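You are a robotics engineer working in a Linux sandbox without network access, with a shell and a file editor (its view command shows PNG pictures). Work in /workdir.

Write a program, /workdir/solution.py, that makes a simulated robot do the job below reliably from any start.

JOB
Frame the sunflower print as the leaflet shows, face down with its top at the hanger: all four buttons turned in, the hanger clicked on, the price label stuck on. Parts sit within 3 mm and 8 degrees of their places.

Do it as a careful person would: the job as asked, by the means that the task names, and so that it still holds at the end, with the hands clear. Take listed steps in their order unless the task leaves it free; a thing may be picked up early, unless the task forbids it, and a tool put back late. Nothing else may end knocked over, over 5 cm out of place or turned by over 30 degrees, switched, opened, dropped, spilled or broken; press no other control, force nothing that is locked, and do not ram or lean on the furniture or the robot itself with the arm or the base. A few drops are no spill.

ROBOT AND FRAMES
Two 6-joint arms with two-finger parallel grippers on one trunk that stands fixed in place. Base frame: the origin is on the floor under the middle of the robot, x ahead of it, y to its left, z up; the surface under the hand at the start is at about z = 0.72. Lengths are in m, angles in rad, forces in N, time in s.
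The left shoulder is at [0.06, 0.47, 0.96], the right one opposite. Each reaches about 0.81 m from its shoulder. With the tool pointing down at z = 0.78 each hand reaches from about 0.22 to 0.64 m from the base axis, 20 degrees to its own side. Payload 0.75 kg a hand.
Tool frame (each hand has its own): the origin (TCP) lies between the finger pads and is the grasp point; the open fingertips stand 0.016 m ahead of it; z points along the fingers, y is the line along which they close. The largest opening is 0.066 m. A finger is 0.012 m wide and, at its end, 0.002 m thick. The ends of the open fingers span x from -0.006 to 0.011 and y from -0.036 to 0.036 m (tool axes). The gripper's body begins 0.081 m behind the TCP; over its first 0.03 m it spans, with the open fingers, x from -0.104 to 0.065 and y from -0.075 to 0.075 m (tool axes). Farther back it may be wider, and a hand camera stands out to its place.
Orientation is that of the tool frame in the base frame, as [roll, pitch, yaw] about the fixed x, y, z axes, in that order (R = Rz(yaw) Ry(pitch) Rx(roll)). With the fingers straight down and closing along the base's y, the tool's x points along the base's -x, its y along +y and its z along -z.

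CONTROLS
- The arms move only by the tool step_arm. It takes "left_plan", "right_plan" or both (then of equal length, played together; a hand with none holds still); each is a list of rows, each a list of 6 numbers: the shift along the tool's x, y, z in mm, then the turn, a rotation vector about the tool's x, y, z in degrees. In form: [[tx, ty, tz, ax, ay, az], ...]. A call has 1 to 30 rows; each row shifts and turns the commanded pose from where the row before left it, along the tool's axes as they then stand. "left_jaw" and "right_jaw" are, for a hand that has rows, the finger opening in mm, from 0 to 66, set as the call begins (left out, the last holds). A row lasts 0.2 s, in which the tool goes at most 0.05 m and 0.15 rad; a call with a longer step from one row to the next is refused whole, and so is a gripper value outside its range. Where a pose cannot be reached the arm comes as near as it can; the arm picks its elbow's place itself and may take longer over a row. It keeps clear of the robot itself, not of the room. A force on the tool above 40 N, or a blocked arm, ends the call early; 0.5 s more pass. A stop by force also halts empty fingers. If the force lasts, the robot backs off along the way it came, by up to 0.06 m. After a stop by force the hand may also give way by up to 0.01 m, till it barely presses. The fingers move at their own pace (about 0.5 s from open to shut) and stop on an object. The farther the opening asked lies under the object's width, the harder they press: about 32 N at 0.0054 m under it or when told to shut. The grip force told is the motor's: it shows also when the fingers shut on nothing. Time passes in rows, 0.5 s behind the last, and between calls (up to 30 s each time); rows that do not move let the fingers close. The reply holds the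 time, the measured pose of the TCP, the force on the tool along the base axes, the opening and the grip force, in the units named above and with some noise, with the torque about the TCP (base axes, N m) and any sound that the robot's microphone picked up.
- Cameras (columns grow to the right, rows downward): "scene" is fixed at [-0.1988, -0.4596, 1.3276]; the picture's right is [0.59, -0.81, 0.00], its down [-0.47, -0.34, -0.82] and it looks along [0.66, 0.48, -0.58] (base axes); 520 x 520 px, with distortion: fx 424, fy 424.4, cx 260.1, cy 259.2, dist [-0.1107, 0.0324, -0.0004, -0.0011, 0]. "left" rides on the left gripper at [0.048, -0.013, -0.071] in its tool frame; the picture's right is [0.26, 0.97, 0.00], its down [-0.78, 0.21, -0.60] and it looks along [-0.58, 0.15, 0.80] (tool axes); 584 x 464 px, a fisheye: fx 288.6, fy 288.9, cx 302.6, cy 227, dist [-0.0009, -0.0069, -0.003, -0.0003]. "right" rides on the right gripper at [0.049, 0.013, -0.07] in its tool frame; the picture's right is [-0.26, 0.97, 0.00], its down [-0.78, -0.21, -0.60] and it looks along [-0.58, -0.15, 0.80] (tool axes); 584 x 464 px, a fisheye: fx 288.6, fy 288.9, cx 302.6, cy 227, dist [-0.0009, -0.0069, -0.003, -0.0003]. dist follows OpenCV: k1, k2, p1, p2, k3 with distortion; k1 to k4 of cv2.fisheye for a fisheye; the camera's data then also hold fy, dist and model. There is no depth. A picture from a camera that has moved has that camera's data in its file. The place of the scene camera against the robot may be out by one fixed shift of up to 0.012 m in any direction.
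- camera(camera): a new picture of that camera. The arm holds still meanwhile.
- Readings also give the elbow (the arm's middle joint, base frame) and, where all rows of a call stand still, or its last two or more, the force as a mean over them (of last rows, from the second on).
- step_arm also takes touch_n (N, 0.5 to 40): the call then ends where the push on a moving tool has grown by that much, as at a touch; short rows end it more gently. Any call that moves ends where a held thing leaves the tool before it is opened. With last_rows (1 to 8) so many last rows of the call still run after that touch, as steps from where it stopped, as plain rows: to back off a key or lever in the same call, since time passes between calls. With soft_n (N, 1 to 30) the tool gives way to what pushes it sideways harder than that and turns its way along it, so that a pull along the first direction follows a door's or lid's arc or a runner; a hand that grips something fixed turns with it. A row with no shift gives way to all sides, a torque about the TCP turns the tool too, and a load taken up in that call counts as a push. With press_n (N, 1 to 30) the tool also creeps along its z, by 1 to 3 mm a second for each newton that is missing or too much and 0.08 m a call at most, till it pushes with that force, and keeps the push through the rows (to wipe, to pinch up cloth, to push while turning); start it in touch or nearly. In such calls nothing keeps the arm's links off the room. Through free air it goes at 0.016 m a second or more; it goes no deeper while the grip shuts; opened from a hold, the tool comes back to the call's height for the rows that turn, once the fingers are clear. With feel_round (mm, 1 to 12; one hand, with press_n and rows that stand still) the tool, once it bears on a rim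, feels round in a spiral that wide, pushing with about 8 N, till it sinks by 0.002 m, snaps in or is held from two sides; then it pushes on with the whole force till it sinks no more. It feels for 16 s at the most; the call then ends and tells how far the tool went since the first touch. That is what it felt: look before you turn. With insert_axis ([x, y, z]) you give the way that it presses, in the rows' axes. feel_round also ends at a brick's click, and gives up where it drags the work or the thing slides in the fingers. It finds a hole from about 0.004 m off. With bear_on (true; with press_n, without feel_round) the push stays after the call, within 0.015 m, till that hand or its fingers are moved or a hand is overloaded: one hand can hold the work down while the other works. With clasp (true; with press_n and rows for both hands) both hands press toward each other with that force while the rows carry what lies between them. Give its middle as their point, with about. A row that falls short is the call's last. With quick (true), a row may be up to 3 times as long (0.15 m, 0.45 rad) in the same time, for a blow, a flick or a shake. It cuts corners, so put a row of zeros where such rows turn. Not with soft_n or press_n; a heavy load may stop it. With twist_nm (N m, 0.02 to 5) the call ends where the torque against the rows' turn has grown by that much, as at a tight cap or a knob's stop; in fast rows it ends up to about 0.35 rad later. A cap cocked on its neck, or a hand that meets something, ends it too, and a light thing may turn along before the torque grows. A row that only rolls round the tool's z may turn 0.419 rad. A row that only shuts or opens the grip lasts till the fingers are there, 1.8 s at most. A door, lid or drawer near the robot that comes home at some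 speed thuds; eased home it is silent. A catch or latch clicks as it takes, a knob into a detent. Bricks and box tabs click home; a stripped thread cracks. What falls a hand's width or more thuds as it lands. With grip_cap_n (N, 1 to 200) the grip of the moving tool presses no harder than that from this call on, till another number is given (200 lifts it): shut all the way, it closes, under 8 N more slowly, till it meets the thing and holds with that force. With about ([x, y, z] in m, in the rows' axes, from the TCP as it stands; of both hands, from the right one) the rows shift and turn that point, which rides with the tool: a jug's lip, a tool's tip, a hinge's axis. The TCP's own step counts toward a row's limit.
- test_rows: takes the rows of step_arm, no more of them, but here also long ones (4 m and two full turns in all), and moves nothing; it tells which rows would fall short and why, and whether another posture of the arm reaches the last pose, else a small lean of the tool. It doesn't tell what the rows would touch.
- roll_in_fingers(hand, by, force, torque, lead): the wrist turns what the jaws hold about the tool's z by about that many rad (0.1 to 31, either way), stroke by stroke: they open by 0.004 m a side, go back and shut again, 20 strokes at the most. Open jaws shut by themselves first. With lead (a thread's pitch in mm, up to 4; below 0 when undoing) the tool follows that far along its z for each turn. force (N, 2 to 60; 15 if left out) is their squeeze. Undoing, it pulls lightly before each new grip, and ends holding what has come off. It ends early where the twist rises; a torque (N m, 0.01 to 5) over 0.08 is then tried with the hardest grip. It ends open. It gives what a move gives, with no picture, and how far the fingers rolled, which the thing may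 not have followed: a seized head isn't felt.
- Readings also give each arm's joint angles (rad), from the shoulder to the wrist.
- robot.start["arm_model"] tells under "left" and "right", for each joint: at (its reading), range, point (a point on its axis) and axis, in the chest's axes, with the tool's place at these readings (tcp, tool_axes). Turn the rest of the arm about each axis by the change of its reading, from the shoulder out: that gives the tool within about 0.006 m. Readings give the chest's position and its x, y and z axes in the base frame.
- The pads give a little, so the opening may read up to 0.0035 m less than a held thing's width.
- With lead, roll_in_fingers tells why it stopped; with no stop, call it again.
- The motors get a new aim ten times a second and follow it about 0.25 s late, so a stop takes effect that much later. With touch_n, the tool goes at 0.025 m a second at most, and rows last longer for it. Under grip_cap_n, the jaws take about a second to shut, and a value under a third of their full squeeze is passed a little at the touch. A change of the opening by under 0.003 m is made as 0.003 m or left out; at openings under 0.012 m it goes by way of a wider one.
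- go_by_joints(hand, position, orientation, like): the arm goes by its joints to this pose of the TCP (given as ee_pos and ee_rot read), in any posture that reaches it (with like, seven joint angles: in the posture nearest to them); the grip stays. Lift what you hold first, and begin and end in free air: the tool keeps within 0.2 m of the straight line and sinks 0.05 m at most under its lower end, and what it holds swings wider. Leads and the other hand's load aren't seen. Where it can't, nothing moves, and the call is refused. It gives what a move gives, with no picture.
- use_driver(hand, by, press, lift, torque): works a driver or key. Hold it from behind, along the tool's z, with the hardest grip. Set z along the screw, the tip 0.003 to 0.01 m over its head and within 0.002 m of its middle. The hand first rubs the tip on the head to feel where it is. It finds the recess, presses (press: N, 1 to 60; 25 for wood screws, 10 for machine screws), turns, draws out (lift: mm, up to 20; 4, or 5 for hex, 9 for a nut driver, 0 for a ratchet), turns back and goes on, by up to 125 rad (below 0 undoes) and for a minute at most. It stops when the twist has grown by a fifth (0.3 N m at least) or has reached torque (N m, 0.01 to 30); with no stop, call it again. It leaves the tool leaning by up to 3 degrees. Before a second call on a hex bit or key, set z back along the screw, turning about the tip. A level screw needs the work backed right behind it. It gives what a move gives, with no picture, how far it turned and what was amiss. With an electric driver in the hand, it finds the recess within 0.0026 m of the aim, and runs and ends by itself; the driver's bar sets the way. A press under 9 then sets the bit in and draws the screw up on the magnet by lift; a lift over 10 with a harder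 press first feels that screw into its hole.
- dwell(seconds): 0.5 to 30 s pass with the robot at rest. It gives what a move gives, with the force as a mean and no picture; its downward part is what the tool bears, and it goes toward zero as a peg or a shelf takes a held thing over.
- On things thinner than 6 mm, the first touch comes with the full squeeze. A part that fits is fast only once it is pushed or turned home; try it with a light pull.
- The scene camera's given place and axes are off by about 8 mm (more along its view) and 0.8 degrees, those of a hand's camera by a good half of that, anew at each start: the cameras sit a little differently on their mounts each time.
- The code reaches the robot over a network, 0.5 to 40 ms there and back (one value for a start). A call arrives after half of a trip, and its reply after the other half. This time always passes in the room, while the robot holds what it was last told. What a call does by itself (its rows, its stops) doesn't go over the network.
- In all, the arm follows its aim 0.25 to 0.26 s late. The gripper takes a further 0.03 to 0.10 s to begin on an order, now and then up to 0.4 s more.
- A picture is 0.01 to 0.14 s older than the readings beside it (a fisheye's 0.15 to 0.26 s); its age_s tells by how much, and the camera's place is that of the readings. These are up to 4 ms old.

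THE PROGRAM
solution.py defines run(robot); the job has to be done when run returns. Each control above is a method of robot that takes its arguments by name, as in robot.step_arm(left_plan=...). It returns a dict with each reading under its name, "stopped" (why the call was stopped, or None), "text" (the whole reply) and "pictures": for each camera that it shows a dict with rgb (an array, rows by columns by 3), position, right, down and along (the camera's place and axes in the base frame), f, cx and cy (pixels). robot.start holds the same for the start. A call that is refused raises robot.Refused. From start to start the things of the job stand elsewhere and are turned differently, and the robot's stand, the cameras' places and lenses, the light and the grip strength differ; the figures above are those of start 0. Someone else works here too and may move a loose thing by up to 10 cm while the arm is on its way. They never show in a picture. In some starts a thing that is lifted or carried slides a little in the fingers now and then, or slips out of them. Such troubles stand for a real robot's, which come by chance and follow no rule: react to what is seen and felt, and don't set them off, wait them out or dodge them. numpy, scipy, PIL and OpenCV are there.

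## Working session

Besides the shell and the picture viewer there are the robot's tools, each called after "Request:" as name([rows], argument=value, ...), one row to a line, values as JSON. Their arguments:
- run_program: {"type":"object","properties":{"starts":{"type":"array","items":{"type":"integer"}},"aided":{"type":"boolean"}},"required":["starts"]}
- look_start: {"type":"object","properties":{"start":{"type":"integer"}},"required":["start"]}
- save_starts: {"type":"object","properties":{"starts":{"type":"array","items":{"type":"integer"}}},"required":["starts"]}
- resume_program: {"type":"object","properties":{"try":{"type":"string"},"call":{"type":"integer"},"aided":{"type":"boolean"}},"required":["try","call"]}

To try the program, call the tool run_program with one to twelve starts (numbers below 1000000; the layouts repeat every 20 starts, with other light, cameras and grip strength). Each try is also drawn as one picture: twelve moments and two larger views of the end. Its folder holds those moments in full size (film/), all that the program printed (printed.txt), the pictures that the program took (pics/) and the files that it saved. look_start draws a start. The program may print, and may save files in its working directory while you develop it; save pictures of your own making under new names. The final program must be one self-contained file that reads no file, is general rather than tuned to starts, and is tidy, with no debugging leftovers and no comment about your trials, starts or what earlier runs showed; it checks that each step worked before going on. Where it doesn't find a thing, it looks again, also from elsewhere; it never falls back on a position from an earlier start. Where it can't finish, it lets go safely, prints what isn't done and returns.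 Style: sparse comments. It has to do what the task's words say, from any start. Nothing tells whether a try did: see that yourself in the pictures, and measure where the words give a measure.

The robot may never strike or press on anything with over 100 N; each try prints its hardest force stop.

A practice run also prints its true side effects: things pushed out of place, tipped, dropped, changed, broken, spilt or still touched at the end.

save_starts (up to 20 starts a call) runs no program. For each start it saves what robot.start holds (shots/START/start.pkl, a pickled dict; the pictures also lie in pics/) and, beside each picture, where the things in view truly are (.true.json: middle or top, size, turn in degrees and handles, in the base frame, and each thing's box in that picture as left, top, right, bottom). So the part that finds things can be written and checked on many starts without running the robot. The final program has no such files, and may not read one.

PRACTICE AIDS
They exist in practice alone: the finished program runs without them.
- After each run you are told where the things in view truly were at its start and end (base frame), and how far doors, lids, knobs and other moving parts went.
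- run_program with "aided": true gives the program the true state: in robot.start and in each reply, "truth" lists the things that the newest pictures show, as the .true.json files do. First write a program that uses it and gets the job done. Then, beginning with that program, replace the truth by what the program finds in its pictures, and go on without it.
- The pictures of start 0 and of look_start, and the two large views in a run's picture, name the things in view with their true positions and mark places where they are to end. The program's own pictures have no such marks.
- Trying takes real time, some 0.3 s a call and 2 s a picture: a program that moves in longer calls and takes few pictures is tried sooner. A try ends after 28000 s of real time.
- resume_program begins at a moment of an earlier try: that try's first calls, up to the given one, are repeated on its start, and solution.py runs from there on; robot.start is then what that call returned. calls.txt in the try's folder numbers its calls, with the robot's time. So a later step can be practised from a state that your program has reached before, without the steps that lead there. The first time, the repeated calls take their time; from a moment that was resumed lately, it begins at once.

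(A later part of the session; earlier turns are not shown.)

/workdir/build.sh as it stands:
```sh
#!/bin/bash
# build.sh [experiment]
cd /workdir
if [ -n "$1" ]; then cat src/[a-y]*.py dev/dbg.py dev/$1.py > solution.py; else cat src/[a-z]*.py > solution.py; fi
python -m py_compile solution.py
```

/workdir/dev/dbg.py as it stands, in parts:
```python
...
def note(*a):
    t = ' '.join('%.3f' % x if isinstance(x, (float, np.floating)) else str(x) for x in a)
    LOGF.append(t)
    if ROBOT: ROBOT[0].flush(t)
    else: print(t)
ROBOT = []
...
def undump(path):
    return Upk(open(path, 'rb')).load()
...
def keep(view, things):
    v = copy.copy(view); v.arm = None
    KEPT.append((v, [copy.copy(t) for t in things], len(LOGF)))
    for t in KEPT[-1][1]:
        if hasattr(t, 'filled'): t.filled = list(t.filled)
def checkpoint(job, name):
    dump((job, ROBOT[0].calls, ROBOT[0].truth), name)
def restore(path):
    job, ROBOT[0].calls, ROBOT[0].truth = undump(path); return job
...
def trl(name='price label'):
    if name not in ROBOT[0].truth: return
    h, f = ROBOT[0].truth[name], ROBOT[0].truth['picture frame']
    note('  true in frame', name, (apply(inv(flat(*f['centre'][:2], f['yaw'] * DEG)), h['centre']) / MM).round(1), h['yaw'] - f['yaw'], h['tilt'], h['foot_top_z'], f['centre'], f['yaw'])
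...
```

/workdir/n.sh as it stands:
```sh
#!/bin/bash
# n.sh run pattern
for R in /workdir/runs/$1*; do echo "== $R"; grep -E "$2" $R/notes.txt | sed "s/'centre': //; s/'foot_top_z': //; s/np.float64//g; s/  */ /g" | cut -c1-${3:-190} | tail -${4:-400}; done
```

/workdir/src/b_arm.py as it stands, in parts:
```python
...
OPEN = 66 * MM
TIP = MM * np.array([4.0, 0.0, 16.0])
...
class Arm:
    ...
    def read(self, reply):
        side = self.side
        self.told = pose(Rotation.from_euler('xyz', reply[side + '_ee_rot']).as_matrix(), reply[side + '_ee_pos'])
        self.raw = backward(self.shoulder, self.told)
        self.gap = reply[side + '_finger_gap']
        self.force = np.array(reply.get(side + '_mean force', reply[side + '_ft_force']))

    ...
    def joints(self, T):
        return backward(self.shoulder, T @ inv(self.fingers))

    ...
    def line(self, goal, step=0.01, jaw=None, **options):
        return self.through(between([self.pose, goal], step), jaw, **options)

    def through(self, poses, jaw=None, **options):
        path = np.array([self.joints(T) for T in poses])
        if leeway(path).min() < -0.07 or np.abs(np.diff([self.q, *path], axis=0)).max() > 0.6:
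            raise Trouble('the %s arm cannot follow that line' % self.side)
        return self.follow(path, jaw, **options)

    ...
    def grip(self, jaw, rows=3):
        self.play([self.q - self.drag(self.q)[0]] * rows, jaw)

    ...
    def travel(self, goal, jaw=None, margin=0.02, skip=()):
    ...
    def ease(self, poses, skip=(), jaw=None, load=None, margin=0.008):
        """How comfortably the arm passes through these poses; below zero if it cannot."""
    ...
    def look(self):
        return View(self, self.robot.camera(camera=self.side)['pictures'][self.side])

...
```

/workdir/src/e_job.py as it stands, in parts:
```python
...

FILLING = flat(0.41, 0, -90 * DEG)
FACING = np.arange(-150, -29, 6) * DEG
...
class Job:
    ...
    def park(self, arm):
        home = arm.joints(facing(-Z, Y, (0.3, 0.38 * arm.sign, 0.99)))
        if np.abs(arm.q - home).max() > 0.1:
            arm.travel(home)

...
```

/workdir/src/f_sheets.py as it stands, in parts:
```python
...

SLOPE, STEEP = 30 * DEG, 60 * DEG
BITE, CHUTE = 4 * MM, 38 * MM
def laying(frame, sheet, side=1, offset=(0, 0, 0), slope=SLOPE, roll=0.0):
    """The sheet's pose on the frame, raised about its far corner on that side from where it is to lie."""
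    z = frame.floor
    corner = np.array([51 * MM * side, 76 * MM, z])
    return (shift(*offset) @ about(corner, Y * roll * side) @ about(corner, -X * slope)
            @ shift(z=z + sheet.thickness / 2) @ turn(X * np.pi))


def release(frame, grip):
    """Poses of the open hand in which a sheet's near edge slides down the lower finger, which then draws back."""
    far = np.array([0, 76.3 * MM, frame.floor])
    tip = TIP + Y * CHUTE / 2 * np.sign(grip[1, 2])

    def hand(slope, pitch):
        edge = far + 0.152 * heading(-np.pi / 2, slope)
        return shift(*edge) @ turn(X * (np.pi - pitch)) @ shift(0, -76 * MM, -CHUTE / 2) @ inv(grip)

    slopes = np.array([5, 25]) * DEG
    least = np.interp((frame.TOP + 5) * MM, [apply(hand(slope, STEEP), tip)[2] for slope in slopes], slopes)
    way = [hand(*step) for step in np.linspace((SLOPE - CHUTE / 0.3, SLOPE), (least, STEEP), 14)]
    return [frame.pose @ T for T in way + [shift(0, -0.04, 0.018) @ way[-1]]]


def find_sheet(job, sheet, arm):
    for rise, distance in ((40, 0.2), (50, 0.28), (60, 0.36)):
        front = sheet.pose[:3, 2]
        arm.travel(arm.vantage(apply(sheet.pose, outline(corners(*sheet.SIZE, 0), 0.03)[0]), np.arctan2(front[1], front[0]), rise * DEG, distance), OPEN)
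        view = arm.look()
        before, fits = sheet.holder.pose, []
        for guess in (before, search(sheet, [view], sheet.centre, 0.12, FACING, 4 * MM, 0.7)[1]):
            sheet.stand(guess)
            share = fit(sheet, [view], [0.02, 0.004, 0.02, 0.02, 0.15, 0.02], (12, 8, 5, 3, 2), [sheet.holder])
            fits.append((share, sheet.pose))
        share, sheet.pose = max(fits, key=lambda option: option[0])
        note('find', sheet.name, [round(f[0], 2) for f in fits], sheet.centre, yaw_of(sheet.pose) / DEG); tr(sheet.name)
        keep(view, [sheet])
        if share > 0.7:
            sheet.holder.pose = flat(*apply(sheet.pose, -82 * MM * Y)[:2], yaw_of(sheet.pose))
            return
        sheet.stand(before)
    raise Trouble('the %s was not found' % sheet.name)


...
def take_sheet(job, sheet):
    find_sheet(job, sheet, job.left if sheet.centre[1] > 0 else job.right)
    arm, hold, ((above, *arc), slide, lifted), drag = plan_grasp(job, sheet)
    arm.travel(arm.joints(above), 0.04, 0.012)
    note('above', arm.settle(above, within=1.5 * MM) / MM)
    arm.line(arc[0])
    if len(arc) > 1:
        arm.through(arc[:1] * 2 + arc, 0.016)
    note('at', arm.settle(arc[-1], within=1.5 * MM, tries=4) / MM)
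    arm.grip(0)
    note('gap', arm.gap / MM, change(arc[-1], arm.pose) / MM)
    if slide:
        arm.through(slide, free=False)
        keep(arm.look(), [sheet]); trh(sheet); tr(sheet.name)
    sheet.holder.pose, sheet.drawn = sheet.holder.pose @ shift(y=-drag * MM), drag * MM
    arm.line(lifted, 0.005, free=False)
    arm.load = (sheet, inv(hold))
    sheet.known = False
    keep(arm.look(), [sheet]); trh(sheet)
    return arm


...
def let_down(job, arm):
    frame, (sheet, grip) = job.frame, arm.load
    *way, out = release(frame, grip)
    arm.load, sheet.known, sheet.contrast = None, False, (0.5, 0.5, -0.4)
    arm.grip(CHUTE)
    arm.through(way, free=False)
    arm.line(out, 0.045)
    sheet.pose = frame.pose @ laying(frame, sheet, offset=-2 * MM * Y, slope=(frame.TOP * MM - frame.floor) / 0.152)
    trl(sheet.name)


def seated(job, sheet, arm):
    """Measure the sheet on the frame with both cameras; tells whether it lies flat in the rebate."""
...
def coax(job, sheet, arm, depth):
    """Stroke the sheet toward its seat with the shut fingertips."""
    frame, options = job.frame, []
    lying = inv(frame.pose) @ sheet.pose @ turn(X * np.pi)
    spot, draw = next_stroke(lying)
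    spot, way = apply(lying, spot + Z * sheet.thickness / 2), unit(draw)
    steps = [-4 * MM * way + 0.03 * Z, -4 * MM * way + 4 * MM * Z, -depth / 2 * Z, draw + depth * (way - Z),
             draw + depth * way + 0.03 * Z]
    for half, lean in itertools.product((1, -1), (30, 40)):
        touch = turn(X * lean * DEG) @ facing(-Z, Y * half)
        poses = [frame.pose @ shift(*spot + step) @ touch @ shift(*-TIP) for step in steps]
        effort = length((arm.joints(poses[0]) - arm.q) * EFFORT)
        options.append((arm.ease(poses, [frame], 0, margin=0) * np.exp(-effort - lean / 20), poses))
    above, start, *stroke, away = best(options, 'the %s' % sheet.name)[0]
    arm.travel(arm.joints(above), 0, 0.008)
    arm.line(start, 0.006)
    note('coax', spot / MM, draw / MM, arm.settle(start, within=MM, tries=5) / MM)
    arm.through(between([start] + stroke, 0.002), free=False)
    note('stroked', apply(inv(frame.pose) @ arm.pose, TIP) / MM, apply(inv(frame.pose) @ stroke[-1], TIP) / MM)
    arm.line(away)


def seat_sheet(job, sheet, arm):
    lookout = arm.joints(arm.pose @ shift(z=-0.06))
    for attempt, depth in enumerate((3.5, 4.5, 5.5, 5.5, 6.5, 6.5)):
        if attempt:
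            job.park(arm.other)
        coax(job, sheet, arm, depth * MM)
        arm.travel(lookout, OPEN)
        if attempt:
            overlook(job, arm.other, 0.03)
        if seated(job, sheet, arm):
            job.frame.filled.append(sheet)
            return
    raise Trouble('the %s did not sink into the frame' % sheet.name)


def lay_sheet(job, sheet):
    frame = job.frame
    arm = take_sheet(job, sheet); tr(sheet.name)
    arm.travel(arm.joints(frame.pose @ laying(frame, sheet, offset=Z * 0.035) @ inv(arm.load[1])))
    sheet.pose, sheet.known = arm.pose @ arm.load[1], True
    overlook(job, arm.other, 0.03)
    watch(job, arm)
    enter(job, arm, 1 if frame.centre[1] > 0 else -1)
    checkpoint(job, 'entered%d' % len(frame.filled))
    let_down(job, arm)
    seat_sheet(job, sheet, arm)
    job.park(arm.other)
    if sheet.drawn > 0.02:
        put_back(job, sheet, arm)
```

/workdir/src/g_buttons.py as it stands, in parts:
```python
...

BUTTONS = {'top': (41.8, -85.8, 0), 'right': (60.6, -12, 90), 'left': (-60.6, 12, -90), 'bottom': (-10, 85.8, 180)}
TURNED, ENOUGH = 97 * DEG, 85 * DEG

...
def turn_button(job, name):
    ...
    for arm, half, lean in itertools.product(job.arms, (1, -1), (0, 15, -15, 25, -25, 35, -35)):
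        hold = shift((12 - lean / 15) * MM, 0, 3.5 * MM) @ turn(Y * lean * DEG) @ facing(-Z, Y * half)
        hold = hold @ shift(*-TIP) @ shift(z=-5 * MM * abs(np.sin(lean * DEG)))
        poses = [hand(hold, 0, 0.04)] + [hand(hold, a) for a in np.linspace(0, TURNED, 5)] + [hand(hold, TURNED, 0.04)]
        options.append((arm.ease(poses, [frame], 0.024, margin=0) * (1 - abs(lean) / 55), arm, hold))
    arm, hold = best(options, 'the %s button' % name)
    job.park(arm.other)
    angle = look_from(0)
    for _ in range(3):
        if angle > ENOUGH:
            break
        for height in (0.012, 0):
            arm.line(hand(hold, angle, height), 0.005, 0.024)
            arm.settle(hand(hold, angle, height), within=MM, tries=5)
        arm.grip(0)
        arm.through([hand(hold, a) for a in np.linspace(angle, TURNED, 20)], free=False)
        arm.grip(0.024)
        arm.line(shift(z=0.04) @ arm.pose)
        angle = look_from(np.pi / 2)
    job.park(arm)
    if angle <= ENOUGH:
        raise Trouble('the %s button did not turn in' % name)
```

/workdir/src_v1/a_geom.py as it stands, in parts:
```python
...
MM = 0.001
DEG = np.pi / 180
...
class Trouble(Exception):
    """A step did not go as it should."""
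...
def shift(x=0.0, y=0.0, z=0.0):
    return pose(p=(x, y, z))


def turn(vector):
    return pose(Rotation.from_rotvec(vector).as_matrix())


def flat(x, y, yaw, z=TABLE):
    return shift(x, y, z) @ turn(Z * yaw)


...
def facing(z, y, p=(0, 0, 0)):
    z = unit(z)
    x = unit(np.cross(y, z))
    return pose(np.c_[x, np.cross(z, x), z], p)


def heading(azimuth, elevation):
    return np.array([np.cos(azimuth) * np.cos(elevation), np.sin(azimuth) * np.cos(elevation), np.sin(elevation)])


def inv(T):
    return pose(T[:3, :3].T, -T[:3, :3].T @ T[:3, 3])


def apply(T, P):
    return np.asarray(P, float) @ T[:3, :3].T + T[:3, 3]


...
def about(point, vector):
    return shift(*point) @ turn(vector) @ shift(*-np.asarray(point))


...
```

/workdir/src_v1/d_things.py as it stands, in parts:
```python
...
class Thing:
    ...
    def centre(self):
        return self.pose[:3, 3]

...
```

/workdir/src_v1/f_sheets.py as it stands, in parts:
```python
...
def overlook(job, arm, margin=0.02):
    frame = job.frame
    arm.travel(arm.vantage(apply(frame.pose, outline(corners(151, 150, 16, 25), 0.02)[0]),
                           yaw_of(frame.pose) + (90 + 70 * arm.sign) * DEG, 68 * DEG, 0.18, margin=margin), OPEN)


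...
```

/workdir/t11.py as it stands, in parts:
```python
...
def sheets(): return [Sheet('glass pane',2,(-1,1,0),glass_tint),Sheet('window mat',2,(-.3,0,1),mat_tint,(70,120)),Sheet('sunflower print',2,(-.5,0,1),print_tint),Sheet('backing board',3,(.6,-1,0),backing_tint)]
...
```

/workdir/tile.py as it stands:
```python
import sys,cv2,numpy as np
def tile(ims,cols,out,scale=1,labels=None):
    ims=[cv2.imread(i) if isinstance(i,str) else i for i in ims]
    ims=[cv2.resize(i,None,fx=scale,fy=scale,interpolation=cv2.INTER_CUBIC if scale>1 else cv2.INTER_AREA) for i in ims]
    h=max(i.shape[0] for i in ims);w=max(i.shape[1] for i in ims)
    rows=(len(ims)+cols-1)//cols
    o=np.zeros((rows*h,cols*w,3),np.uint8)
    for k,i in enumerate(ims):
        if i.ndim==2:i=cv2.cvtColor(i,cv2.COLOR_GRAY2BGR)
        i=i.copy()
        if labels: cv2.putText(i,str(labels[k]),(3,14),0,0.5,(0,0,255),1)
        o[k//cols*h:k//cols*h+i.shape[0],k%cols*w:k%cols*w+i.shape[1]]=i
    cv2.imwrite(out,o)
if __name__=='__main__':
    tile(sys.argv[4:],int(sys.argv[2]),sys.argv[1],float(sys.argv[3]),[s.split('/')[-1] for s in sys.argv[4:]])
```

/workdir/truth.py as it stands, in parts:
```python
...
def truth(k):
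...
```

```bash
cd /workdir && cat > t29.py <<'E'
from lib import *
job,_,_=undump('/workdir/runs/043_start1/squared.pkl')
frame=job.frame
for arm in job.arms: arm.raw=arm.joints(facing(-Z, Y, (0.3, 0.38 * arm.sign, 0.99)))-arm.offset
for x in (0.39,0.40,0.41,0.43):
    frame.pose=flat(x,0,-90*DEG); sheet=job.sheets[0]
    arm=job.left
    for half in (1,-1):
      out=[]
      for skew in (0,15,-15):
        hold = shift(y=76 * MM - BITE) @ turn(Z * skew * DEG) @ facing(-Y, Z * half) @ shift(-TIP[0])
        lay = [job.frame.pose @ laying(job.frame, sheet, offset=Z * h) @ hold for h in (0.03, 0)]
        R=release(job.frame, inv(hold))
        out.append([round(float(arm.ease(P, [job.frame, sheet], 0.02, margin=0)),2) for P in (lay,R[:1],R[-2:-1],R[-1:],[R[-1]@shift(z=-0.06)])])
      print(x,half,out)
hold = shift(y=76 * MM - BITE) @ facing(-Y, Z * -1) @ shift(-TIP[0]); frame.pose=flat(.41,0,-90*DEG)
R=release(job.frame, inv(hold))
for T in (R[0],R[-2],R[-1],R[-1]@shift(z=-0.06)): print(arm.joints(T))
E
python t29.py
```

```text
0.39 1 [[0.4, 0.37, -1.0, -1.0, -1.0], [0.42, 0.43, 0.42, -0.0, 0.33], [0.19, 0.16, -1.0, -1.0, -1.0]]
0.39 -1 [[0.37, 0.34, 0.61, 0.39, 0.8], [0.42, 0.39, 0.52, -0.0, 0.56], [0.15, 0.15, 0.42, -0.0, 0.45]]
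0.4 1 [[0.39, 0.36, -1.0, -1.0, -1.0], [0.49, 0.47, 0.38, 0.2, 0.3], [0.23, 0.22, -1.0, -1.0, -1.0]]
0.4 -1 [[0.37, 0.34, 0.6, 0.42, 0.79], [0.46, 0.45, 0.52, 0.3, 0.55], [0.21, 0.2, 0.41, 0.24, 0.44]]
0.41 1 [[0.49, 0.5, -1.0, -1.0, -1.0], [0.54, 0.51, 0.33, 0.28, 0.27], [0.28, 0.28, -1.0, -1.0, -1.0]]
0.41 -1 [[0.47, 0.47, 0.58, 0.54, 0.79], [0.51, 0.51, 0.51, 0.39, 0.54], [0.26, 0.23, 0.4, 0.34, 0.43]]
0.43 1 [[0.56, 0.53, -1.0, -1.0, -1.0], [0.62, 0.61, -1.0, 0.35, 0.32], [0.39, 0.36, -1.0, -1.0, -1.0]]
0.43 -1 [[0.53, 0.51, 0.56, 0.64, 0.77], [0.62, 0.59, 0.51, 0.55, 0.61], [0.33, 0.33, 0.36, 0.46, 0.52]]
[-1.3109  0.8899  1.4272  1.3193  1.0432 -0.6112]
[-1.1782  0.8656  1.3124  0.655   0.8605 -0.0206]
[-1.2522  0.788   1.3993  0.6573  0.8902 -0.0905]
[-1.3103  0.6648  1.4355  0.6166  0.989  -0.075 ]
```

```bash
cd /workdir && sed -i 's/FILLING = flat(0.41, 0/FILLING = flat(0.405, 0/' src/e_job.py && sed -i 's/shift(0, -0.04, 0.018) @ way/shift(0, -0.036, 0.018) @ way/' src/f_sheets.py && cat > dev/r4.py <<'E'
@experiment
def run(robot):
    job = restore('/workdir/runs/044_start6/entered2.pkl')
    arm = job.left if job.left.load else job.right
    sheet = arm.load[0]
    let_down(job, arm)
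    seat_sheet(job, sheet, arm)
    job.park(arm.other)
    lay_sheet(job, job.sheets[3])
    for a in job.arms: job.park(a)
    checkpoint(job, 'filled')
E
./build.sh r4
```

```text
(no output)
```

Request:
resume_program(try="044_start6", call=168, aided=true)

```text
start 6: the program crashed; ended at 473 s after 65 calls; force stops 0; side effects: none; picture: runs/048_start6/film.png
truly, at the start (base frame, m): picture frame middle [0.445, -0.083, 0.728], turned -29.0 degrees; glass pane middle [0.371, 0.345, 0.802], turned -79.0 degrees; window mat middle [0.439, -0.308, 0.802], turned -93.0 degrees; sunflower print middle [0.579, 0.309, 0.802], turned -83.0 degrees; backing board middle [0.527, -0.297, 0.802], turned -91.0 degrees; price label middle [0.255, -0.284, 0.795], turned -92.0 degrees; picture hanger middle [0.394, 0.122, 0.725], turned -97.0 degrees; label feeder middle [0.3, -0.286, 0.757], turned -92.0 degrees; sheet holder middle [0.437, -0.308, 0.731], turned -93.0 degrees; top turn button middle [0.449, -0.183, 0.741], turned to 0.0 degrees (shut 0.0, open 90.0); left turn button middle [0.393, -0.051, 0.741], turned to 0.0 degrees (shut 0.0, open 90.0); sheet holder middle [0.527, -0.297, 0.731], turned -91.0 degrees; bottom turn button middle [0.469, 0.002, 0.741], turned to 0.0 degrees (shut 0.0, open 90.0); right turn button middle [0.497, -0.114, 0.741], turned to 0.0 degrees (shut 0.0, open 90.0); hanger block middle [0.29, 0.29, 0.729], turned -90.0 degrees; sheet holder middle [0.372, 0.345, 0.731], turned -79.0 degrees
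truly, at the end (base frame, m): picture frame middle [0.425, -0.003, 0.728], turned -92.0 degrees; window mat middle [0.426, -0.002, 0.729], turned -92.0 degrees; sunflower print middle [0.425, -0.003, 0.731], turned -92.0 degrees; backing board middle [0.527, -0.297, 0.802], turned -91.0 degrees; price label middle [0.255, -0.284, 0.795], turned -92.0 degrees; picture hanger middle [0.394, 0.122, 0.725], turned -97.0 degrees; top turn button middle [0.338, -0.052, 0.741], turned to 0.0 degrees (shut 0.0, open 90.0); right turn button middle [0.421, -0.063, 0.741], turned to 0.0 degrees (shut 0.0, open 90.0); left turn button middle [0.429, 0.058, 0.741], turned to 0.0 degrees (shut 0.0, open 90.0); sheet holder middle [0.436, -0.308, 0.731], turned -93.0 degrees; sheet holder middle [0.527, -0.297, 0.731], turned -91.0 degrees; label feeder middle [0.3, -0.286, 0.757], turned -92.0 degrees; bottom turn button middle [0.512, 0.014, 0.741], turned to 0.0 degrees (shut 0.0, open 90.0); hanger block middle [0.29, 0.29, 0.729], turned -90.0 degrees; framing leaflet middle [0.73, -0.075, 0.853], turned -85.0 degrees; sheet holder middle [0.37, 0.345, 0.731], turned -79.0 degrees
truly, parts that move: top turn button turns from 0 (shut) to 90 (open) degrees: 0 at the start, 0 to 0 on the way, 0 at the end; left turn button turns from 0 (shut) to 90 (open) degrees: 0 at the start, 0 to 0 on the way, 0 at the end; bottom turn button turns from 0 (shut) to 90 (open) degrees: 0 at the start, 0 to 0 on the way, 0 at the end; right turn button turns from 0 (shut) to 90 (open) degrees: 0 at the start, 0 to 0 on the way, 0 at the end
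Traceback (most recent call last):
  File "solution.py", line 1877, in run
    try: body(robot)
         ~~~~^^^^^^^
  File "solution.py", line 1898, in run
    lay_sheet(job, job.sheets[3])
    ~~~~~~~~~^^^^^^^^^^^^^^^^^^^^
  File "solution.py", line 1432, in lay_sheet
    arm = take_sheet(job, sheet); tr(sheet.name)
  File "solution.py", line 1271, in take_sheet
    arm, hold, ((above, *arc), slide, lifted), drag = plan_grasp(job, sheet)
                                                      ~~~~~~~~~~^^^^^^^^^^^^
  File "solution.py", line 1263, in plan_grasp
    raise Trouble('the %s is out of reach' % sheet.name)
<run_path>.Trouble: the backing board is out of reach
```

```bash
cd /workdir && ./n.sh 048 'true in|inspect|coax|stroked|STOP|SOUND|dumped [ef]|best|watch' 190
```

```text
== /workdir/runs/048_start6
[171 347s] true in frame sunflower print [ 1.9 -24.9 26. ] 0.000 11 [0.73, 0.762] [0.424, -0.002, 0.728] -92.000
[171 347s] best the sunflower print 0.100
[178 356s] coax [ -0. -67.7952 17.5821] [0. 1.8366 0. ] 4.312
[179 358s] stroked [ 6.0181 -63.9696 25.383 ] [ -0. -62.4586 14.0821]
[183 361s] inspect [0.85 0.57] [0.47 0.47 0.33 0.32 0.21 0.58] xy [7.7 1.3] z [-1.4 -2.1 12.7 13.3] frame [427.1 -2.4 720.6]
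[183 361s] true in frame sunflower print [ 8.4 -12.7 21. ] 0.000 6 [0.73, 0.751] [0.424, -0.002, 0.728] -92.000
[184 367s] best the sunflower print 0.006
[191 377s] coax [ 8.1957 67.0619 10.9192] [-8.1889 -1.3997 -0. ] 0.090
[192 380s] stroked [-0.3475 66.0515 11.4037] [-4.4288 64.904 6.4192]
[197 391s] inspect [0.77 0.78] [0.78 0.78 0.78 0.78 0.78 0.78] xy [0.5 0.7] z [-1.2 -0.8 17.9 17.4] frame [427. -2.3 720.5]
[197 391s] true in frame sunflower print [ 0.5 -14. 20. ] 0.000 7 [0.73, 0.751] [0.424, -0.002, 0.728] -92.000
[198 397s] best the sunflower print 0.108
[205 406s] coax [ 0.3802 -64.6913 28.1067] [-0. 1.1862 0. ] 0.341
[206 408s] stroked [ 2.187 -58.1223 24.3134] [ 0.3802 -58.005 22.6067]
[211 418s] inspect [0.89 0.98] [0.98 0.98 0.98 0.98 0.98 0.98] xy [ 2.4 -8.4] z [4.8 6.6 9.5 7.7] frame [427.2 -2.5 720.4]
[211 418s] true in frame sunflower print [ 2.3 -7.9 17. ] 1.000 1 [0.734, 0.74] [0.424, -0.002, 0.728] -92.000
[212 424s] best the sunflower print 0.087
[215 428s] coax [ 3.3604 -74.3934 20.1146] [-3.3779 0. -0. ] 0.895
[216 431s] stroked [ -1.0197 -73.7801 20.137 ] [ -5.5175 -74.3934 14.6146]
[221 440s] inspect [0.92 0.9 ] [0.8 0.8 0.8 0.89 0.89 0.88] xy [-0.4 -7.7] z [3.9 2.3 8.1 9.7] frame [426.9 -2.1 720.5]
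[221 440s] true in frame sunflower print [-0.7 -8. 15. ] 0.000 3 [0.73, 0.74] [0.424, -0.002, 0.728] -92.000
[222 446s] best the sunflower print 0.087
[224 450s] coax [ -0.3903 -73.647 20.2026] [0. 7.6853 0. ] 0.965
[225 454s] stroked [ 0.3898 -60.1244 13.912 ] [ -0.3903 -59.4617 13.7026]
[230 463s] inspect [0.94 1. ] [1. 1. 1. 1. 1. 1.] xy [ 0.7 -0.1] z [1. 0.5 1. 1.4] frame [427.8 -2.9 720.6]
[230 463s] true in frame sunflower print [ 0. -0. 11.] 0.000 0 [0.73, 0.732] [0.425, -0.003, 0.728] -92.000
```

```bash
cd /workdir && cat > dev/r5.py <<'E'
CANT = 35*DEG
def rel(name):
    h, f = ROBOT[0].truth[name], ROBOT[0].truth['picture frame']
    return (apply(inv(flat(*f['centre'][:2], f['yaw'] * DEG)), h['centre']) / MM).round(1), h['yaw'] - f['yaw'], h['tilt'], h['foot_top_z'], f['centre']
@experiment
def run(robot):
    job = restore('/workdir/runs/044_start6/entered2.pkl')
    arm = job.left if job.left.load else job.right
    frame, (sheet, grip) = job.frame, arm.load
    other = arm.other
    *way, out = release(frame, grip)
    tip = TIP + Y * CHUTE / 2 * np.sign(grip[1, 2])
    way = [T @ about(tip, Z * CANT * s) for T, s in zip(way, np.linspace(0, 1, 14))]
    arm.load = None
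    arm.grip(CHUTE)
    for k in (4, 9, 14):
        arm.through(way[max(k - 5, 0):k], free=False)
        keep(other.look(), [frame]); note('REL', k, rel(sheet.name), apply(inv(frame.pose) @ arm.pose, tip) / MM)
    for d in (3, 6, 9, 12, 15, 18, 22):
        arm.line(frame.pose @ shift(y=-d * MM) @ inv(frame.pose) @ way[-1], 0.002)
        keep(other.look(), [frame]); note('REL', d, rel(sheet.name), apply(inv(frame.pose) @ arm.pose, tip) / MM)
E
./build.sh r5
```

```text
(no output)
```

Request:
resume_program(try="044_start6", call=168, aided=true)

```text
start 6: the program ran to its end; ended at 358 s after 21 calls; force stops 0; side effects: none; picture: runs/049_start6/film.png
truly, at the start (base frame, m): picture frame middle [0.445, -0.083, 0.728], turned -29.0 degrees; glass pane middle [0.371, 0.345, 0.802], turned -79.0 degrees; window mat middle [0.439, -0.308, 0.802], turned -93.0 degrees; sunflower print middle [0.579, 0.309, 0.802], turned -83.0 degrees; backing board middle [0.527, -0.297, 0.802], turned -91.0 degrees; price label middle [0.255, -0.284, 0.795], turned -92.0 degrees; picture hanger middle [0.394, 0.122, 0.725], turned -97.0 degrees; label feeder middle [0.3, -0.286, 0.757], turned -92.0 degrees; sheet holder middle [0.437, -0.308, 0.731], turned -93.0 degrees; top turn button middle [0.449, -0.183, 0.741], turned to 0.0 degrees (shut 0.0, open 90.0); left turn button middle [0.393, -0.051, 0.741], turned to 0.0 degrees (shut 0.0, open 90.0); sheet holder middle [0.527, -0.297, 0.731], turned -91.0 degrees; bottom turn button middle [0.469, 0.002, 0.741], turned to 0.0 degrees (shut 0.0, open 90.0); right turn button middle [0.497, -0.114, 0.741], turned to 0.0 degrees (shut 0.0, open 90.0); hanger block middle [0.29, 0.29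, 0.729], turned -90.0 degrees; sheet holder middle [0.372, 0.345, 0.731], turned -79.0 degrees
truly, at the end (base frame, m): picture frame middle [0.426, -0.004, 0.728], turned -93.0 degrees; glass pane middle [0.426, -0.004, 0.726], turned -93.0 degrees; window mat middle [0.426, -0.004, 0.729], turned -93.0 degrees; sunflower print middle [0.426, -0.004, 0.731], turned -93.0 degrees; backing board middle [0.527, -0.297, 0.802], turned -91.0 degrees; price label middle [0.255, -0.284, 0.795], turned -92.0 degrees; picture hanger middle [0.394, 0.122, 0.725], turned -97.0 degrees; top turn button middle [0.338, -0.051, 0.741], turned to 0.0 degrees (shut 0.0, open 90.0); right turn button middle [0.421, -0.064, 0.741], turned to 0.0 degrees (shut 0.0, open 90.0); left turn button middle [0.431, 0.057, 0.741], turned to 0.0 degrees (shut 0.0, open 90.0); bottom turn button middle [0.512, 0.012, 0.741], turned to 0.0 degrees (shut 0.0, open 90.0); label feeder middle [0.3, -0.286, 0.757], turned -92.0 degrees; sheet holder middle [0.527, -0.297, 0.731], turned -91.0 degrees; framing leaflet middle [0.73, -0.075, 0.853], turned -85.0 degrees; sheet holder middle [0.436, -0.308, 0.731], turned -93.0 degrees; hanger block middle [0.29, 0.29, 0.729], turned -90.0 degrees
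truly, parts that move: top turn button turns from 0 (shut) to 90 (open) degrees: 0 at the start, 0 to 0 on the way, 0 at the end; left turn button turns from 0 (shut) to 90 (open) degrees: 0 at the start, 0 to 0 on the way, 0 at the end; bottom turn button turns from 0 (shut) to 90 (open) degrees: 0 at the start, 0 to 0 on the way, 0 at the end; right turn button turns from 0 (shut) to 90 (open) degrees: 0 at the start, 0 to 0 on the way, 0 at the end
```

```bash
cd /workdir && ./n.sh 049 'REL' 190
```

```text
== /workdir/runs/049_start6
[171 344s] REL 4 (array([ 0.8, 5. , 35. ]), 0.0, 19, [0.73, 0.781], [0.424, -0.002, 0.728]) [ -0.6679 -50.3946 46.2732]
[173 346s] REL 9 (array([ 0.9, 4. , 32. ]), 0.0, 17, [0.73, 0.775], [0.424, -0.002, 0.728]) [ 0.8463 -55.6231 35.2109]
[175 348s] REL 14 (array([ 0.9, 1.1, 28. ]), 0.0, 11, [0.73, 0.766], [0.426, -0.004, 0.728]) [ 0.7123 -62.9528 21.9004]
[177 350s] REL 3 (array([-0.1, 1. , 24. ]), 0.0, 9, [0.73, 0.758], [0.426, -0.004, 0.728]) [ -0.5437 -66.0437 19.1907]
[179 351s] REL 6 (array([ 0.9, 1.1, 21. ]), 1.0, 8, [0.73, 0.753], [0.426, -0.004, 0.728]) [ 1.7396 -70.0623 19.4237]
[181 352s] REL 9 (array([-0.1, 1. , 20. ]), 0.0, 7, [0.73, 0.75], [0.426, -0.004, 0.728]) [ -0.5675 -72.3857 20.5314]
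[183 354s] REL 12 (array([-0.1, 1. , 17. ]), 0.0, 5, [0.73, 0.745], [0.426, -0.004, 0.728]) [ 0.6926 -74.7351 20.2483]
[185 355s] REL 15 (array([ 0., 0., 11.]), 0.0, 0, [0.73, 0.732], [0.426, -0.004, 0.728]) [ -1.0402 -76.6768 20.9669]
[187 357s] REL 18 (array([ 0., 0., 11.]), 0.0, 0, [0.73, 0.732], [0.426, -0.004, 0.728]) [ 0.3784 -80.0091 21.2648]
[189 358s] REL 22 (array([ 0., 0., 11.]), 0.0, 0, [0.73, 0.732], [0.426, -0.004, 0.728]) [ 0.7426 -84.3573 21.6938]
```

```bash
cd /workdir && python - <<'E'
from lib import *
job,_,_=undump('/workdir/runs/044_start6/entered2.pkl')
print(job.left.load[1][1,2])
for half in (1,-1): print(half, inv(shift(y=76 * MM - BITE) @ facing(-Y, Z * half))[1,2])
E
```

```text
-0.9998405241570326
1 0.9999999999979999
-1 -0.9999999999979999
```

```bash
cd /workdir && python - <<'E'
s=open('src/f_sheets.py').read()
a=s.index('def release('); b=s.index('def find_sheet(')
s=s[:a]+'''def release(frame, grip):
    """Poses of the open hand in which a sheet's near edge slides down the lower finger and off its tip.
    The finger is canted, so that the edge runs on its corner and does not catch on the pad."""
    far, lower = np.array([0, 76.3 * MM, frame.floor]), np.sign(grip[1, 2])
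    tip = TIP + Y * lower * CHUTE / 2

    def hand(slope, pitch, cant):
        edge = far + 0.152 * heading(-np.pi / 2, slope)
        return (shift(*edge) @ turn(X * (np.pi - pitch)) @ shift(0, -76 * MM, -CHUTE / 2) @ inv(grip)
                @ about(tip, -Z * lower * cant))

    slopes = np.array([5, 25]) * DEG
    least = np.interp((frame.TOP + 5) * MM, [apply(hand(slope, STEEP, CANT), tip)[2] for slope in slopes], slopes)
    way = [hand(*step) for step in np.linspace((SLOPE - CHUTE / 0.3, SLOPE, 0), (least, STEEP, CANT), 14)]
    return [frame.pose @ T for T in way + [shift(y=-0.024) @ way[-1]]]


'''+s[b:]
s=s.replace("SLOPE, STEEP = 30 * DEG, 60 * DEG","SLOPE, STEEP, CANT = 30 * DEG, 60 * DEG, 35 * DEG")
s=s.replace('''    arm.line(out, 0.045)
    sheet.pose = frame.pose @ laying(frame, sheet, offset=-2 * MM * Y, slope=(frame.TOP * MM - frame.floor) / 0.152)
    trl(sheet.name)
''','''    arm.line(out, 0.0015)
    arm.line(out @ shift(z=-0.06), jaw=OPEN)
''')
a=s.index('def seat_sheet('); b=s.index('def lay_sheet(')
s=s[:a]+'''def seat_sheet(job, sheet, arm):
    lookout, depths = arm.q, [4, 5, 5, 6, 6, 7]
    while not seated(job, sheet, arm):
        if not depths:
            raise Trouble('the %s did not sink into the frame' % sheet.name)
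        job.park(arm.other)
        coax(job, sheet, arm, depths.pop(0) * MM)
        arm.travel(lookout, OPEN)
        overlook(job, arm.other, 0.03)
    job.frame.filled.append(sheet)


'''+s[b:]
s=s.replace("np.exp(-effort - lean / 20)","np.exp(-effort / 2 - lean / 20)")
open('src/f_sheets.py','w').write(s)
s=open('src/g_buttons.py').read()
s=s.replace("BUTTONS = {'top': (41.8, -85.8, 0), 'right': (60.6, -12, 90), 'left': (-60.6, 12, -90), 'bottom': (-10, 85.8, 180)}\nTURNED, ENOUGH = 97 * DEG, 85 * DEG","BUTTONS = {'bottom': (-10, 85.8, 180), 'top': (41.8, -85.8, 0), 'right': (60.6, -12, 90), 'left': (-60.6, 12, -90)}\nTURNED, ENOUGH = 92 * DEG, 84 * DEG")
s=s.replace("    for _ in range(3):\n        if angle > ENOUGH:","    for more in (0, 4 * DEG, 8 * DEG):\n        if angle > ENOUGH:").replace("np.linspace(angle, TURNED, 20)","np.linspace(angle, TURNED + more, 20)")
open('src/g_buttons.py','w').write(s)
E
./build.sh full
```

```text
(no output)
```

Request:
run_program(starts=[6,17,1], aided=true)

```text
start 6: the program crashed; ended at 213 s after 91 calls; force stops 0; side effects: none; picture: runs/050_start6/film.png
truly, at the start (base frame, m): picture frame middle [0.445, -0.083, 0.728], turned -29.0 degrees; glass pane middle [0.371, 0.345, 0.802], turned -79.0 degrees; window mat middle [0.439, -0.308, 0.802], turned -93.0 degrees; sunflower print middle [0.579, 0.309, 0.802], turned -83.0 degrees; backing board middle [0.527, -0.297, 0.802], turned -91.0 degrees; price label middle [0.255, -0.284, 0.795], turned -92.0 degrees; picture hanger middle [0.394, 0.122, 0.725], turned -97.0 degrees; label feeder middle [0.3, -0.286, 0.757], turned -92.0 degrees; sheet holder middle [0.437, -0.308, 0.731], turned -93.0 degrees; top turn button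 middle [0.449, -0.183, 0.741], turned to 0.0 degrees (shut 0.0, open 90.0); left turn button middle [0.393, -0.051, 0.741], turned to 0.0 degrees (shut 0.0, open 90.0); sheet holder middle [0.527, -0.297, 0.731], turned -91.0 degrees; bottom turn button middle [0.469, 0.002, 0.741], turned to 0.0 degrees (shut 0.0, open 90.0); right turn button middle [0.497, -0.114, 0.741], turned to 0.0 degrees (shut 0.0, open 90.0); hanger block middle [0.29, 0.29, 0.729], turned -90.0 degrees; sheet holder middle [0.372, 0.345, 0.731], turned -79.0 degrees
truly, at the end (base frame, m): picture frame middle [0.403, -0.003, 0.728], turned -91.0 degrees; glass pane middle [0.403, -0.004, 0.726], turned -91.0 degrees; window mat middle [0.439, -0.308, 0.802], turned -93.0 degrees; sunflower print middle [0.579, 0.309, 0.802], turned -83.0 degrees; backing board middle [0.527, -0.297, 0.802], turned -91.0 degrees; price label middle [0.255, -0.284, 0.795], turned -92.0 degrees; picture hanger middle [0.394, 0.122, 0.725], turned -97.0 degrees; top turn button middle [0.316, -0.053, 0.741], turned to 0.0 degrees (shut 0.0, open 90.0); right turn button middle [0.4, -0.064, 0.741], turned to 0.0 degrees (shut 0.0, open 90.0); left turn button middle [0.407, 0.058, 0.741], turned to 0.0 degrees (shut 0.0, open 90.0); bottom turn button middle [0.489, 0.015, 0.741], turned to 0.0 degrees (shut 0.0, open 90.0); label feeder middle [0.3, -0.286, 0.757], turned -92.0 degrees; sheet holder middle [0.437, -0.308, 0.731], turned -93.0 degrees; sheet holder middle [0.527, -0.297, 0.731], turned -91.0 degrees; hanger block middle [0.29, 0.29, 0.729], turned -90.0 degrees; sheet holder middle [0.372, 0.345, 0.731], turned -80.0 degrees
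truly, parts that move: top turn button turns from 0 (shut) to 90 (open) degrees: 0 at the start, 0 to 0 on the way, 0 at the end; left turn button turns from 0 (shut) to 90 (open) degrees: 0 at the start, 0 to 0 on the way, 0 at the end; bottom turn button turns from 0 (shut) to 90 (open) degrees: 0 at the start, 0 to 0 on the way, 0 at the end; right turn button turns from 0 (shut) to 90 (open) degrees: 0 at the start, 0 to 0 on the way, 0 at the end
Traceback (most recent call last):
  File "solution.py", line 1875, in run
    try: body(robot)
         ~~~~^^^^^^^
  File "solution.py", line 1896, in run
    lay_sheet(job, sheet)
    ~~~~~~~~~^^^^^^^^^^^^
  File "solution.py", line 1430, in lay_sheet
    arm = take_sheet(job, sheet); tr(sheet.name)
  File "solution.py", line 1273, in take_sheet
    arm, hold, ((above, *arc), slide, lifted), drag = plan_grasp(job, sheet)
                                                      ~~~~~~~~~~^^^^^^^^^^^^
  File "solution.py", line 1265, in plan_grasp
    raise Trouble('the %s is out of reach' % sheet.name)
<run_path>.Trouble: the window mat is out of reach

start 17: the program crashed; ended at 207 s after 92 calls; force stops 0; side effects: none; picture: runs/050_start17/film.png
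truly, at the start (base frame, m): picture frame middle [0.445, -0.052, 0.728], turned -66.0 degrees; glass pane middle [0.446, 0.35, 0.802], turned -121.0 degrees; window mat middle [0.444, -0.316, 0.802], turned -61.0 degrees; sunflower print middle [0.565, 0.314, 0.802], turned -87.0 degrees; backing board middle [0.661, -0.25, 0.802], turned -117.0 degrees; price label middle [0.249, -0.332, 0.795], turned -90.0 degrees; picture hanger middle [0.399, 0.235, 0.725], turned 56.0 degrees; label feeder middle [0.294, -0.332, 0.757], turned -90.0 degrees; sheet holder middle [0.442, -0.317, 0.731], turned -61.0 degrees; top turn button middle [0.389, -0.135, 0.741], turned to 0.0 degrees (shut 0.0, open 90.0); right turn button middle [0.468, -0.108, 0.741], turned to 0.0 degrees (shut 0.0, open 90.0); left turn button middle [0.422, 0.004, 0.741], turned to 0.0 degrees (shut 0.0, open 90.0); bottom turn button middle [0.515, 0.002, 0.741], turned to 0.0 degrees (shut 0.0, open 90.0); hanger block middle [0.34, 0.29, 0.729], turned -90.0 degrees; sheet holder middle [0.661, -0.25, 0.731], turned -117.0 degrees; sheet holder middle [0.447, 0.349, 0.731], turned -121.0 degrees
truly, at the end (base frame, m): picture frame middle [0.403, -0.001, 0.728], turned -90.0 degrees; glass pane middle [0.403, 0.0, 0.726], turned -90.0 degrees; window mat middle [0.444, -0.316, 0.802], turned -61.0 degrees; sunflower print middle [0.565, 0.314, 0.802], turned -87.0 degrees; backing board middle [0.661, -0.25, 0.802], turned -117.0 degrees; price label middle [0.249, -0.332, 0.795], turned -90.0 degrees; picture hanger middle [0.399, 0.235, 0.725], turned 56.0 degrees; top turn button middle [0.317, -0.053, 0.741], turned to 0.0 degrees (shut 0.0, open 90.0); left turn button middle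 [0.405, 0.06, 0.741], turned to 0.0 degrees (shut 0.0, open 90.0); right turn button middle [0.401, -0.061, 0.741], turned to 0.0 degrees (shut 0.0, open 90.0); label feeder middle [0.294, -0.332, 0.757], turned -90.0 degrees; sheet holder middle [0.442, -0.317, 0.731], turned -61.0 degrees; bottom turn button middle [0.488, 0.02, 0.741], turned to 0.0 degrees (shut 0.0, open 90.0); hanger block middle [0.34, 0.29, 0.729], turned -90.0 degrees; sheet holder middle [0.661, -0.25, 0.731], turned -117.0 degrees; sheet holder middle [0.446, 0.35, 0.731], turned -121.0 degrees
truly, parts that move: top turn button turns from 0 (shut) to 90 (open) degrees: 0 at the start, 0 to 0 on the way, 0 at the end; right turn button turns from 0 (shut) to 90 (open) degrees: 0 at the start, 0 to 0 on the way, 0 at the end; left turn button turns from 0 (shut) to 90 (open) degrees: 0 at the start, 0 to 0 on the way, 0 at the end; bottom turn button turns from 0 (shut) to 90 (open) degrees: 0 at the start, 0 to 0 on the way, 0 at the end
Traceback (most recent call last):
  File "solution.py", line 1875, in run
    try: body(robot)
         ~~~~^^^^^^^
  File "solution.py", line 1896, in run
    lay_sheet(job, sheet)
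    ~~~~~~~~~^^^^^^^^^^^^
  File "solution.py", line 1430, in lay_sheet
    arm = take_sheet(job, sheet); tr(sheet.name)
  File "solution.py", line 1273, in take_sheet
    arm, hold, ((above, *arc), slide, lifted), drag = plan_grasp(job, sheet)
                                                      ~~~~~~~~~~^^^^^^^^^^^^
  File "solution.py", line 1265, in plan_grasp
    raise Trouble('the %s is out of reach' % sheet.name)
<run_path>.Trouble: the window mat is out of reach

start 1: the program crashed; ended at 212 s after 92 calls; force stops 0; side effects: none; picture: runs/050_start1/film.png
truly, at the start (base frame, m): picture frame middle [0.363, -0.024, 0.728], turned -47.0 degrees; glass pane middle [0.394, 0.353, 0.802], turned -73.0 degrees; window mat middle [0.442, -0.27, 0.802], turned -90.0 degrees; sunflower print middle [0.517, 0.417, 0.802], turned -87.0 degrees; backing board middle [0.527, -0.32, 0.802], turned -94.0 degrees; price label middle [0.26, -0.308, 0.795], turned -59.0 degrees; picture hanger middle [0.308, 0.223, 0.725], turned 50.0 degrees; left turn button middle [0.323, 0.022, 0.741], turned to 0.0 degrees (shut 0.0, open 90.0); bottom turn button middle [0.412, 0.049, 0.741], turned to 0.0 degrees (shut 0.0, open 90.0); label feeder middle [0.299, -0.285, 0.757], turned -59.0 degrees; sheet holder middle [0.44, -0.27, 0.731], turned -90.0 degrees; right turn button middle [0.403, -0.07, 0.741], turned to 0.0 degrees (shut 0.0, open 90.0); sheet holder middle [0.527, -0.32, 0.731], turned -94.0 degrees; top turn button middle [0.336, -0.12, 0.741], turned to 0.0 degrees (shut 0.0, open 90.0); hanger block middle [0.29, 0.34, 0.729], turned -90.0 degrees; sheet holder middle [0.395, 0.353, 0.731], turned -73.0 degrees
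truly, at the end (base frame, m): picture frame middle [0.408, -0.001, 0.728], turned -90.0 degrees; glass pane middle [0.409, -0.001, 0.726], turned -89.0 degrees; window mat middle [0.442, -0.27, 0.802], turned -90.0 degrees; sunflower print middle [0.517, 0.417, 0.802], turned -87.0 degrees; backing board middle [0.527, -0.32, 0.802], turned -94.0 degrees; price label middle [0.26, -0.308, 0.795], turned -59.0 degrees; picture hanger middle [0.308, 0.223, 0.725], turned 50.0 degrees; top turn button middle [0.323, -0.053, 0.741], turned to 0.0 degrees (shut 0.0, open 90.0); right turn button middle [0.407, -0.061, 0.741], turned to 0.0 degrees (shut 0.0, open 90.0); left turn button middle [0.41, 0.06, 0.741], turned to 0.0 degrees (shut 0.0, open 90.0); label feeder middle [0.299, -0.285, 0.757], turned -59.0 degrees; sheet holder middle [0.44, -0.27, 0.731], turned -90.0 degrees; bottom turn button middle [0.494, 0.02, 0.741], turned to 0.0 degrees (shut 0.0, open 90.0); sheet holder middle [0.527, -0.32, 0.731], turned -94.0 degrees; hanger block middle [0.29, 0.34, 0.729], turned -90.0 degrees; sheet holder middle [0.395, 0.353, 0.731], turned -73.0 degrees
truly, parts that move: left turn button turns from 0 (shut) to 90 (open) degrees: 0 at the start, 0 to 0 on the way, 0 at the end; bottom turn button turns from 0 (shut) to 90 (open) degrees: 0 at the start, 0 to 0 on the way, 0 at the end; right turn button turns from 0 (shut) to 90 (open) degrees: 0 at the start, 0 to 0 on the way, 0 at the end; top turn button turns from 0 (shut) to 90 (open) degrees: 0 at the start, 0 to 0 on the way, 0 at the end
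Traceback (most recent call last):
  File "solution.py", line 1875, in run
    try: body(robot)
         ~~~~^^^^^^^
  File "solution.py", line 1896, in run
    lay_sheet(job, sheet)
    ~~~~~~~~~^^^^^^^^^^^^
  File "solution.py", line 1430, in lay_sheet
    arm = take_sheet(job, sheet); tr(sheet.name)
  File "solution.py", line 1273, in take_sheet
    arm, hold, ((above, *arc), slide, lifted), drag = plan_grasp(job, sheet)
                                                      ~~~~~~~~~~^^^^^^^^^^^^
  File "solution.py", line 1265, in plan_grasp
    raise Trouble('the %s is out of reach' % sheet.name)
<run_path>.Trouble: the window mat is out of reach
```

```bash
cd /workdir && python - <<'E'
s=open('src/f_sheets.py').read()
s=s.replace('''    find_sheet(job, sheet, job.left if sheet.centre[1] > 0 else job.right)
''','''    arm = job.left if sheet.centre[1] > 0 else job.right
    job.park(arm.other)
    find_sheet(job, sheet, arm)
''')
s=s.replace('''    seat_sheet(job, sheet, arm)
    job.park(arm.other)
''','''    seat_sheet(job, sheet, arm)
''')
open('src/f_sheets.py','w').write(s)
s=open('dev/dbg.py').read()
s=s.replace('''        try: body(robot)
''','''        try: body(robot)
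        except Exception as e:
            note('CRASH', type(e).__name__, e, [(f.name, f.lineno) for f in traceback.extract_tb(e.__traceback__)][2:])
''')
open('dev/dbg.py','w').write(s)
E
./build.sh full; ./n.sh 050 'true in|inspect|coax|STOP|SOUND|dumped sq' 190
```

```text
== /workdir/runs/050_start1
[54 142s] dumped squared
[89 202s] inspect [0.98 0.99] [0.99 0.99 0.87 0.65 0.8 0.64] xy [0.3 0.3] z [ 0.3 0.5 0.1 -0. ] frame [405.9 1.2 720.3]
[89 202s] true in frame glass pane [0. 1. 6.] 1.000 0 [0.725, 0.727] [0.408, -0.001, 0.728] -90.000
== /workdir/runs/050_start17
[50 127s] dumped squared
[89 195s] inspect [0.99 1. ] [1. 1. 0.99 1. 0.99 0.57] xy [-0.6 0.3] z [ 0.2 1.2 0.7 -0.2] frame [406.3 0.5 720.7]
[89 195s] true in frame glass pane [-1. 0. 6.] 0.000 0 [0.725, 0.727] [0.403, -0.001, 0.728] -90.000
== /workdir/runs/050_start6
[57 145s] dumped squared
[86 199s] inspect [0.97 0.98] [0.97 0.97 0.67 0.59 0.73 0.68] xy [0.3 0. ] z [0.5 0.5 0.5 0.6] frame [405.2 -1.2 719.8]
[86 199s] true in frame glass pane [1. 0. 6.] 0.000 0 [0.725, 0.727] [0.403, -0.003, 0.728] -91.000
```

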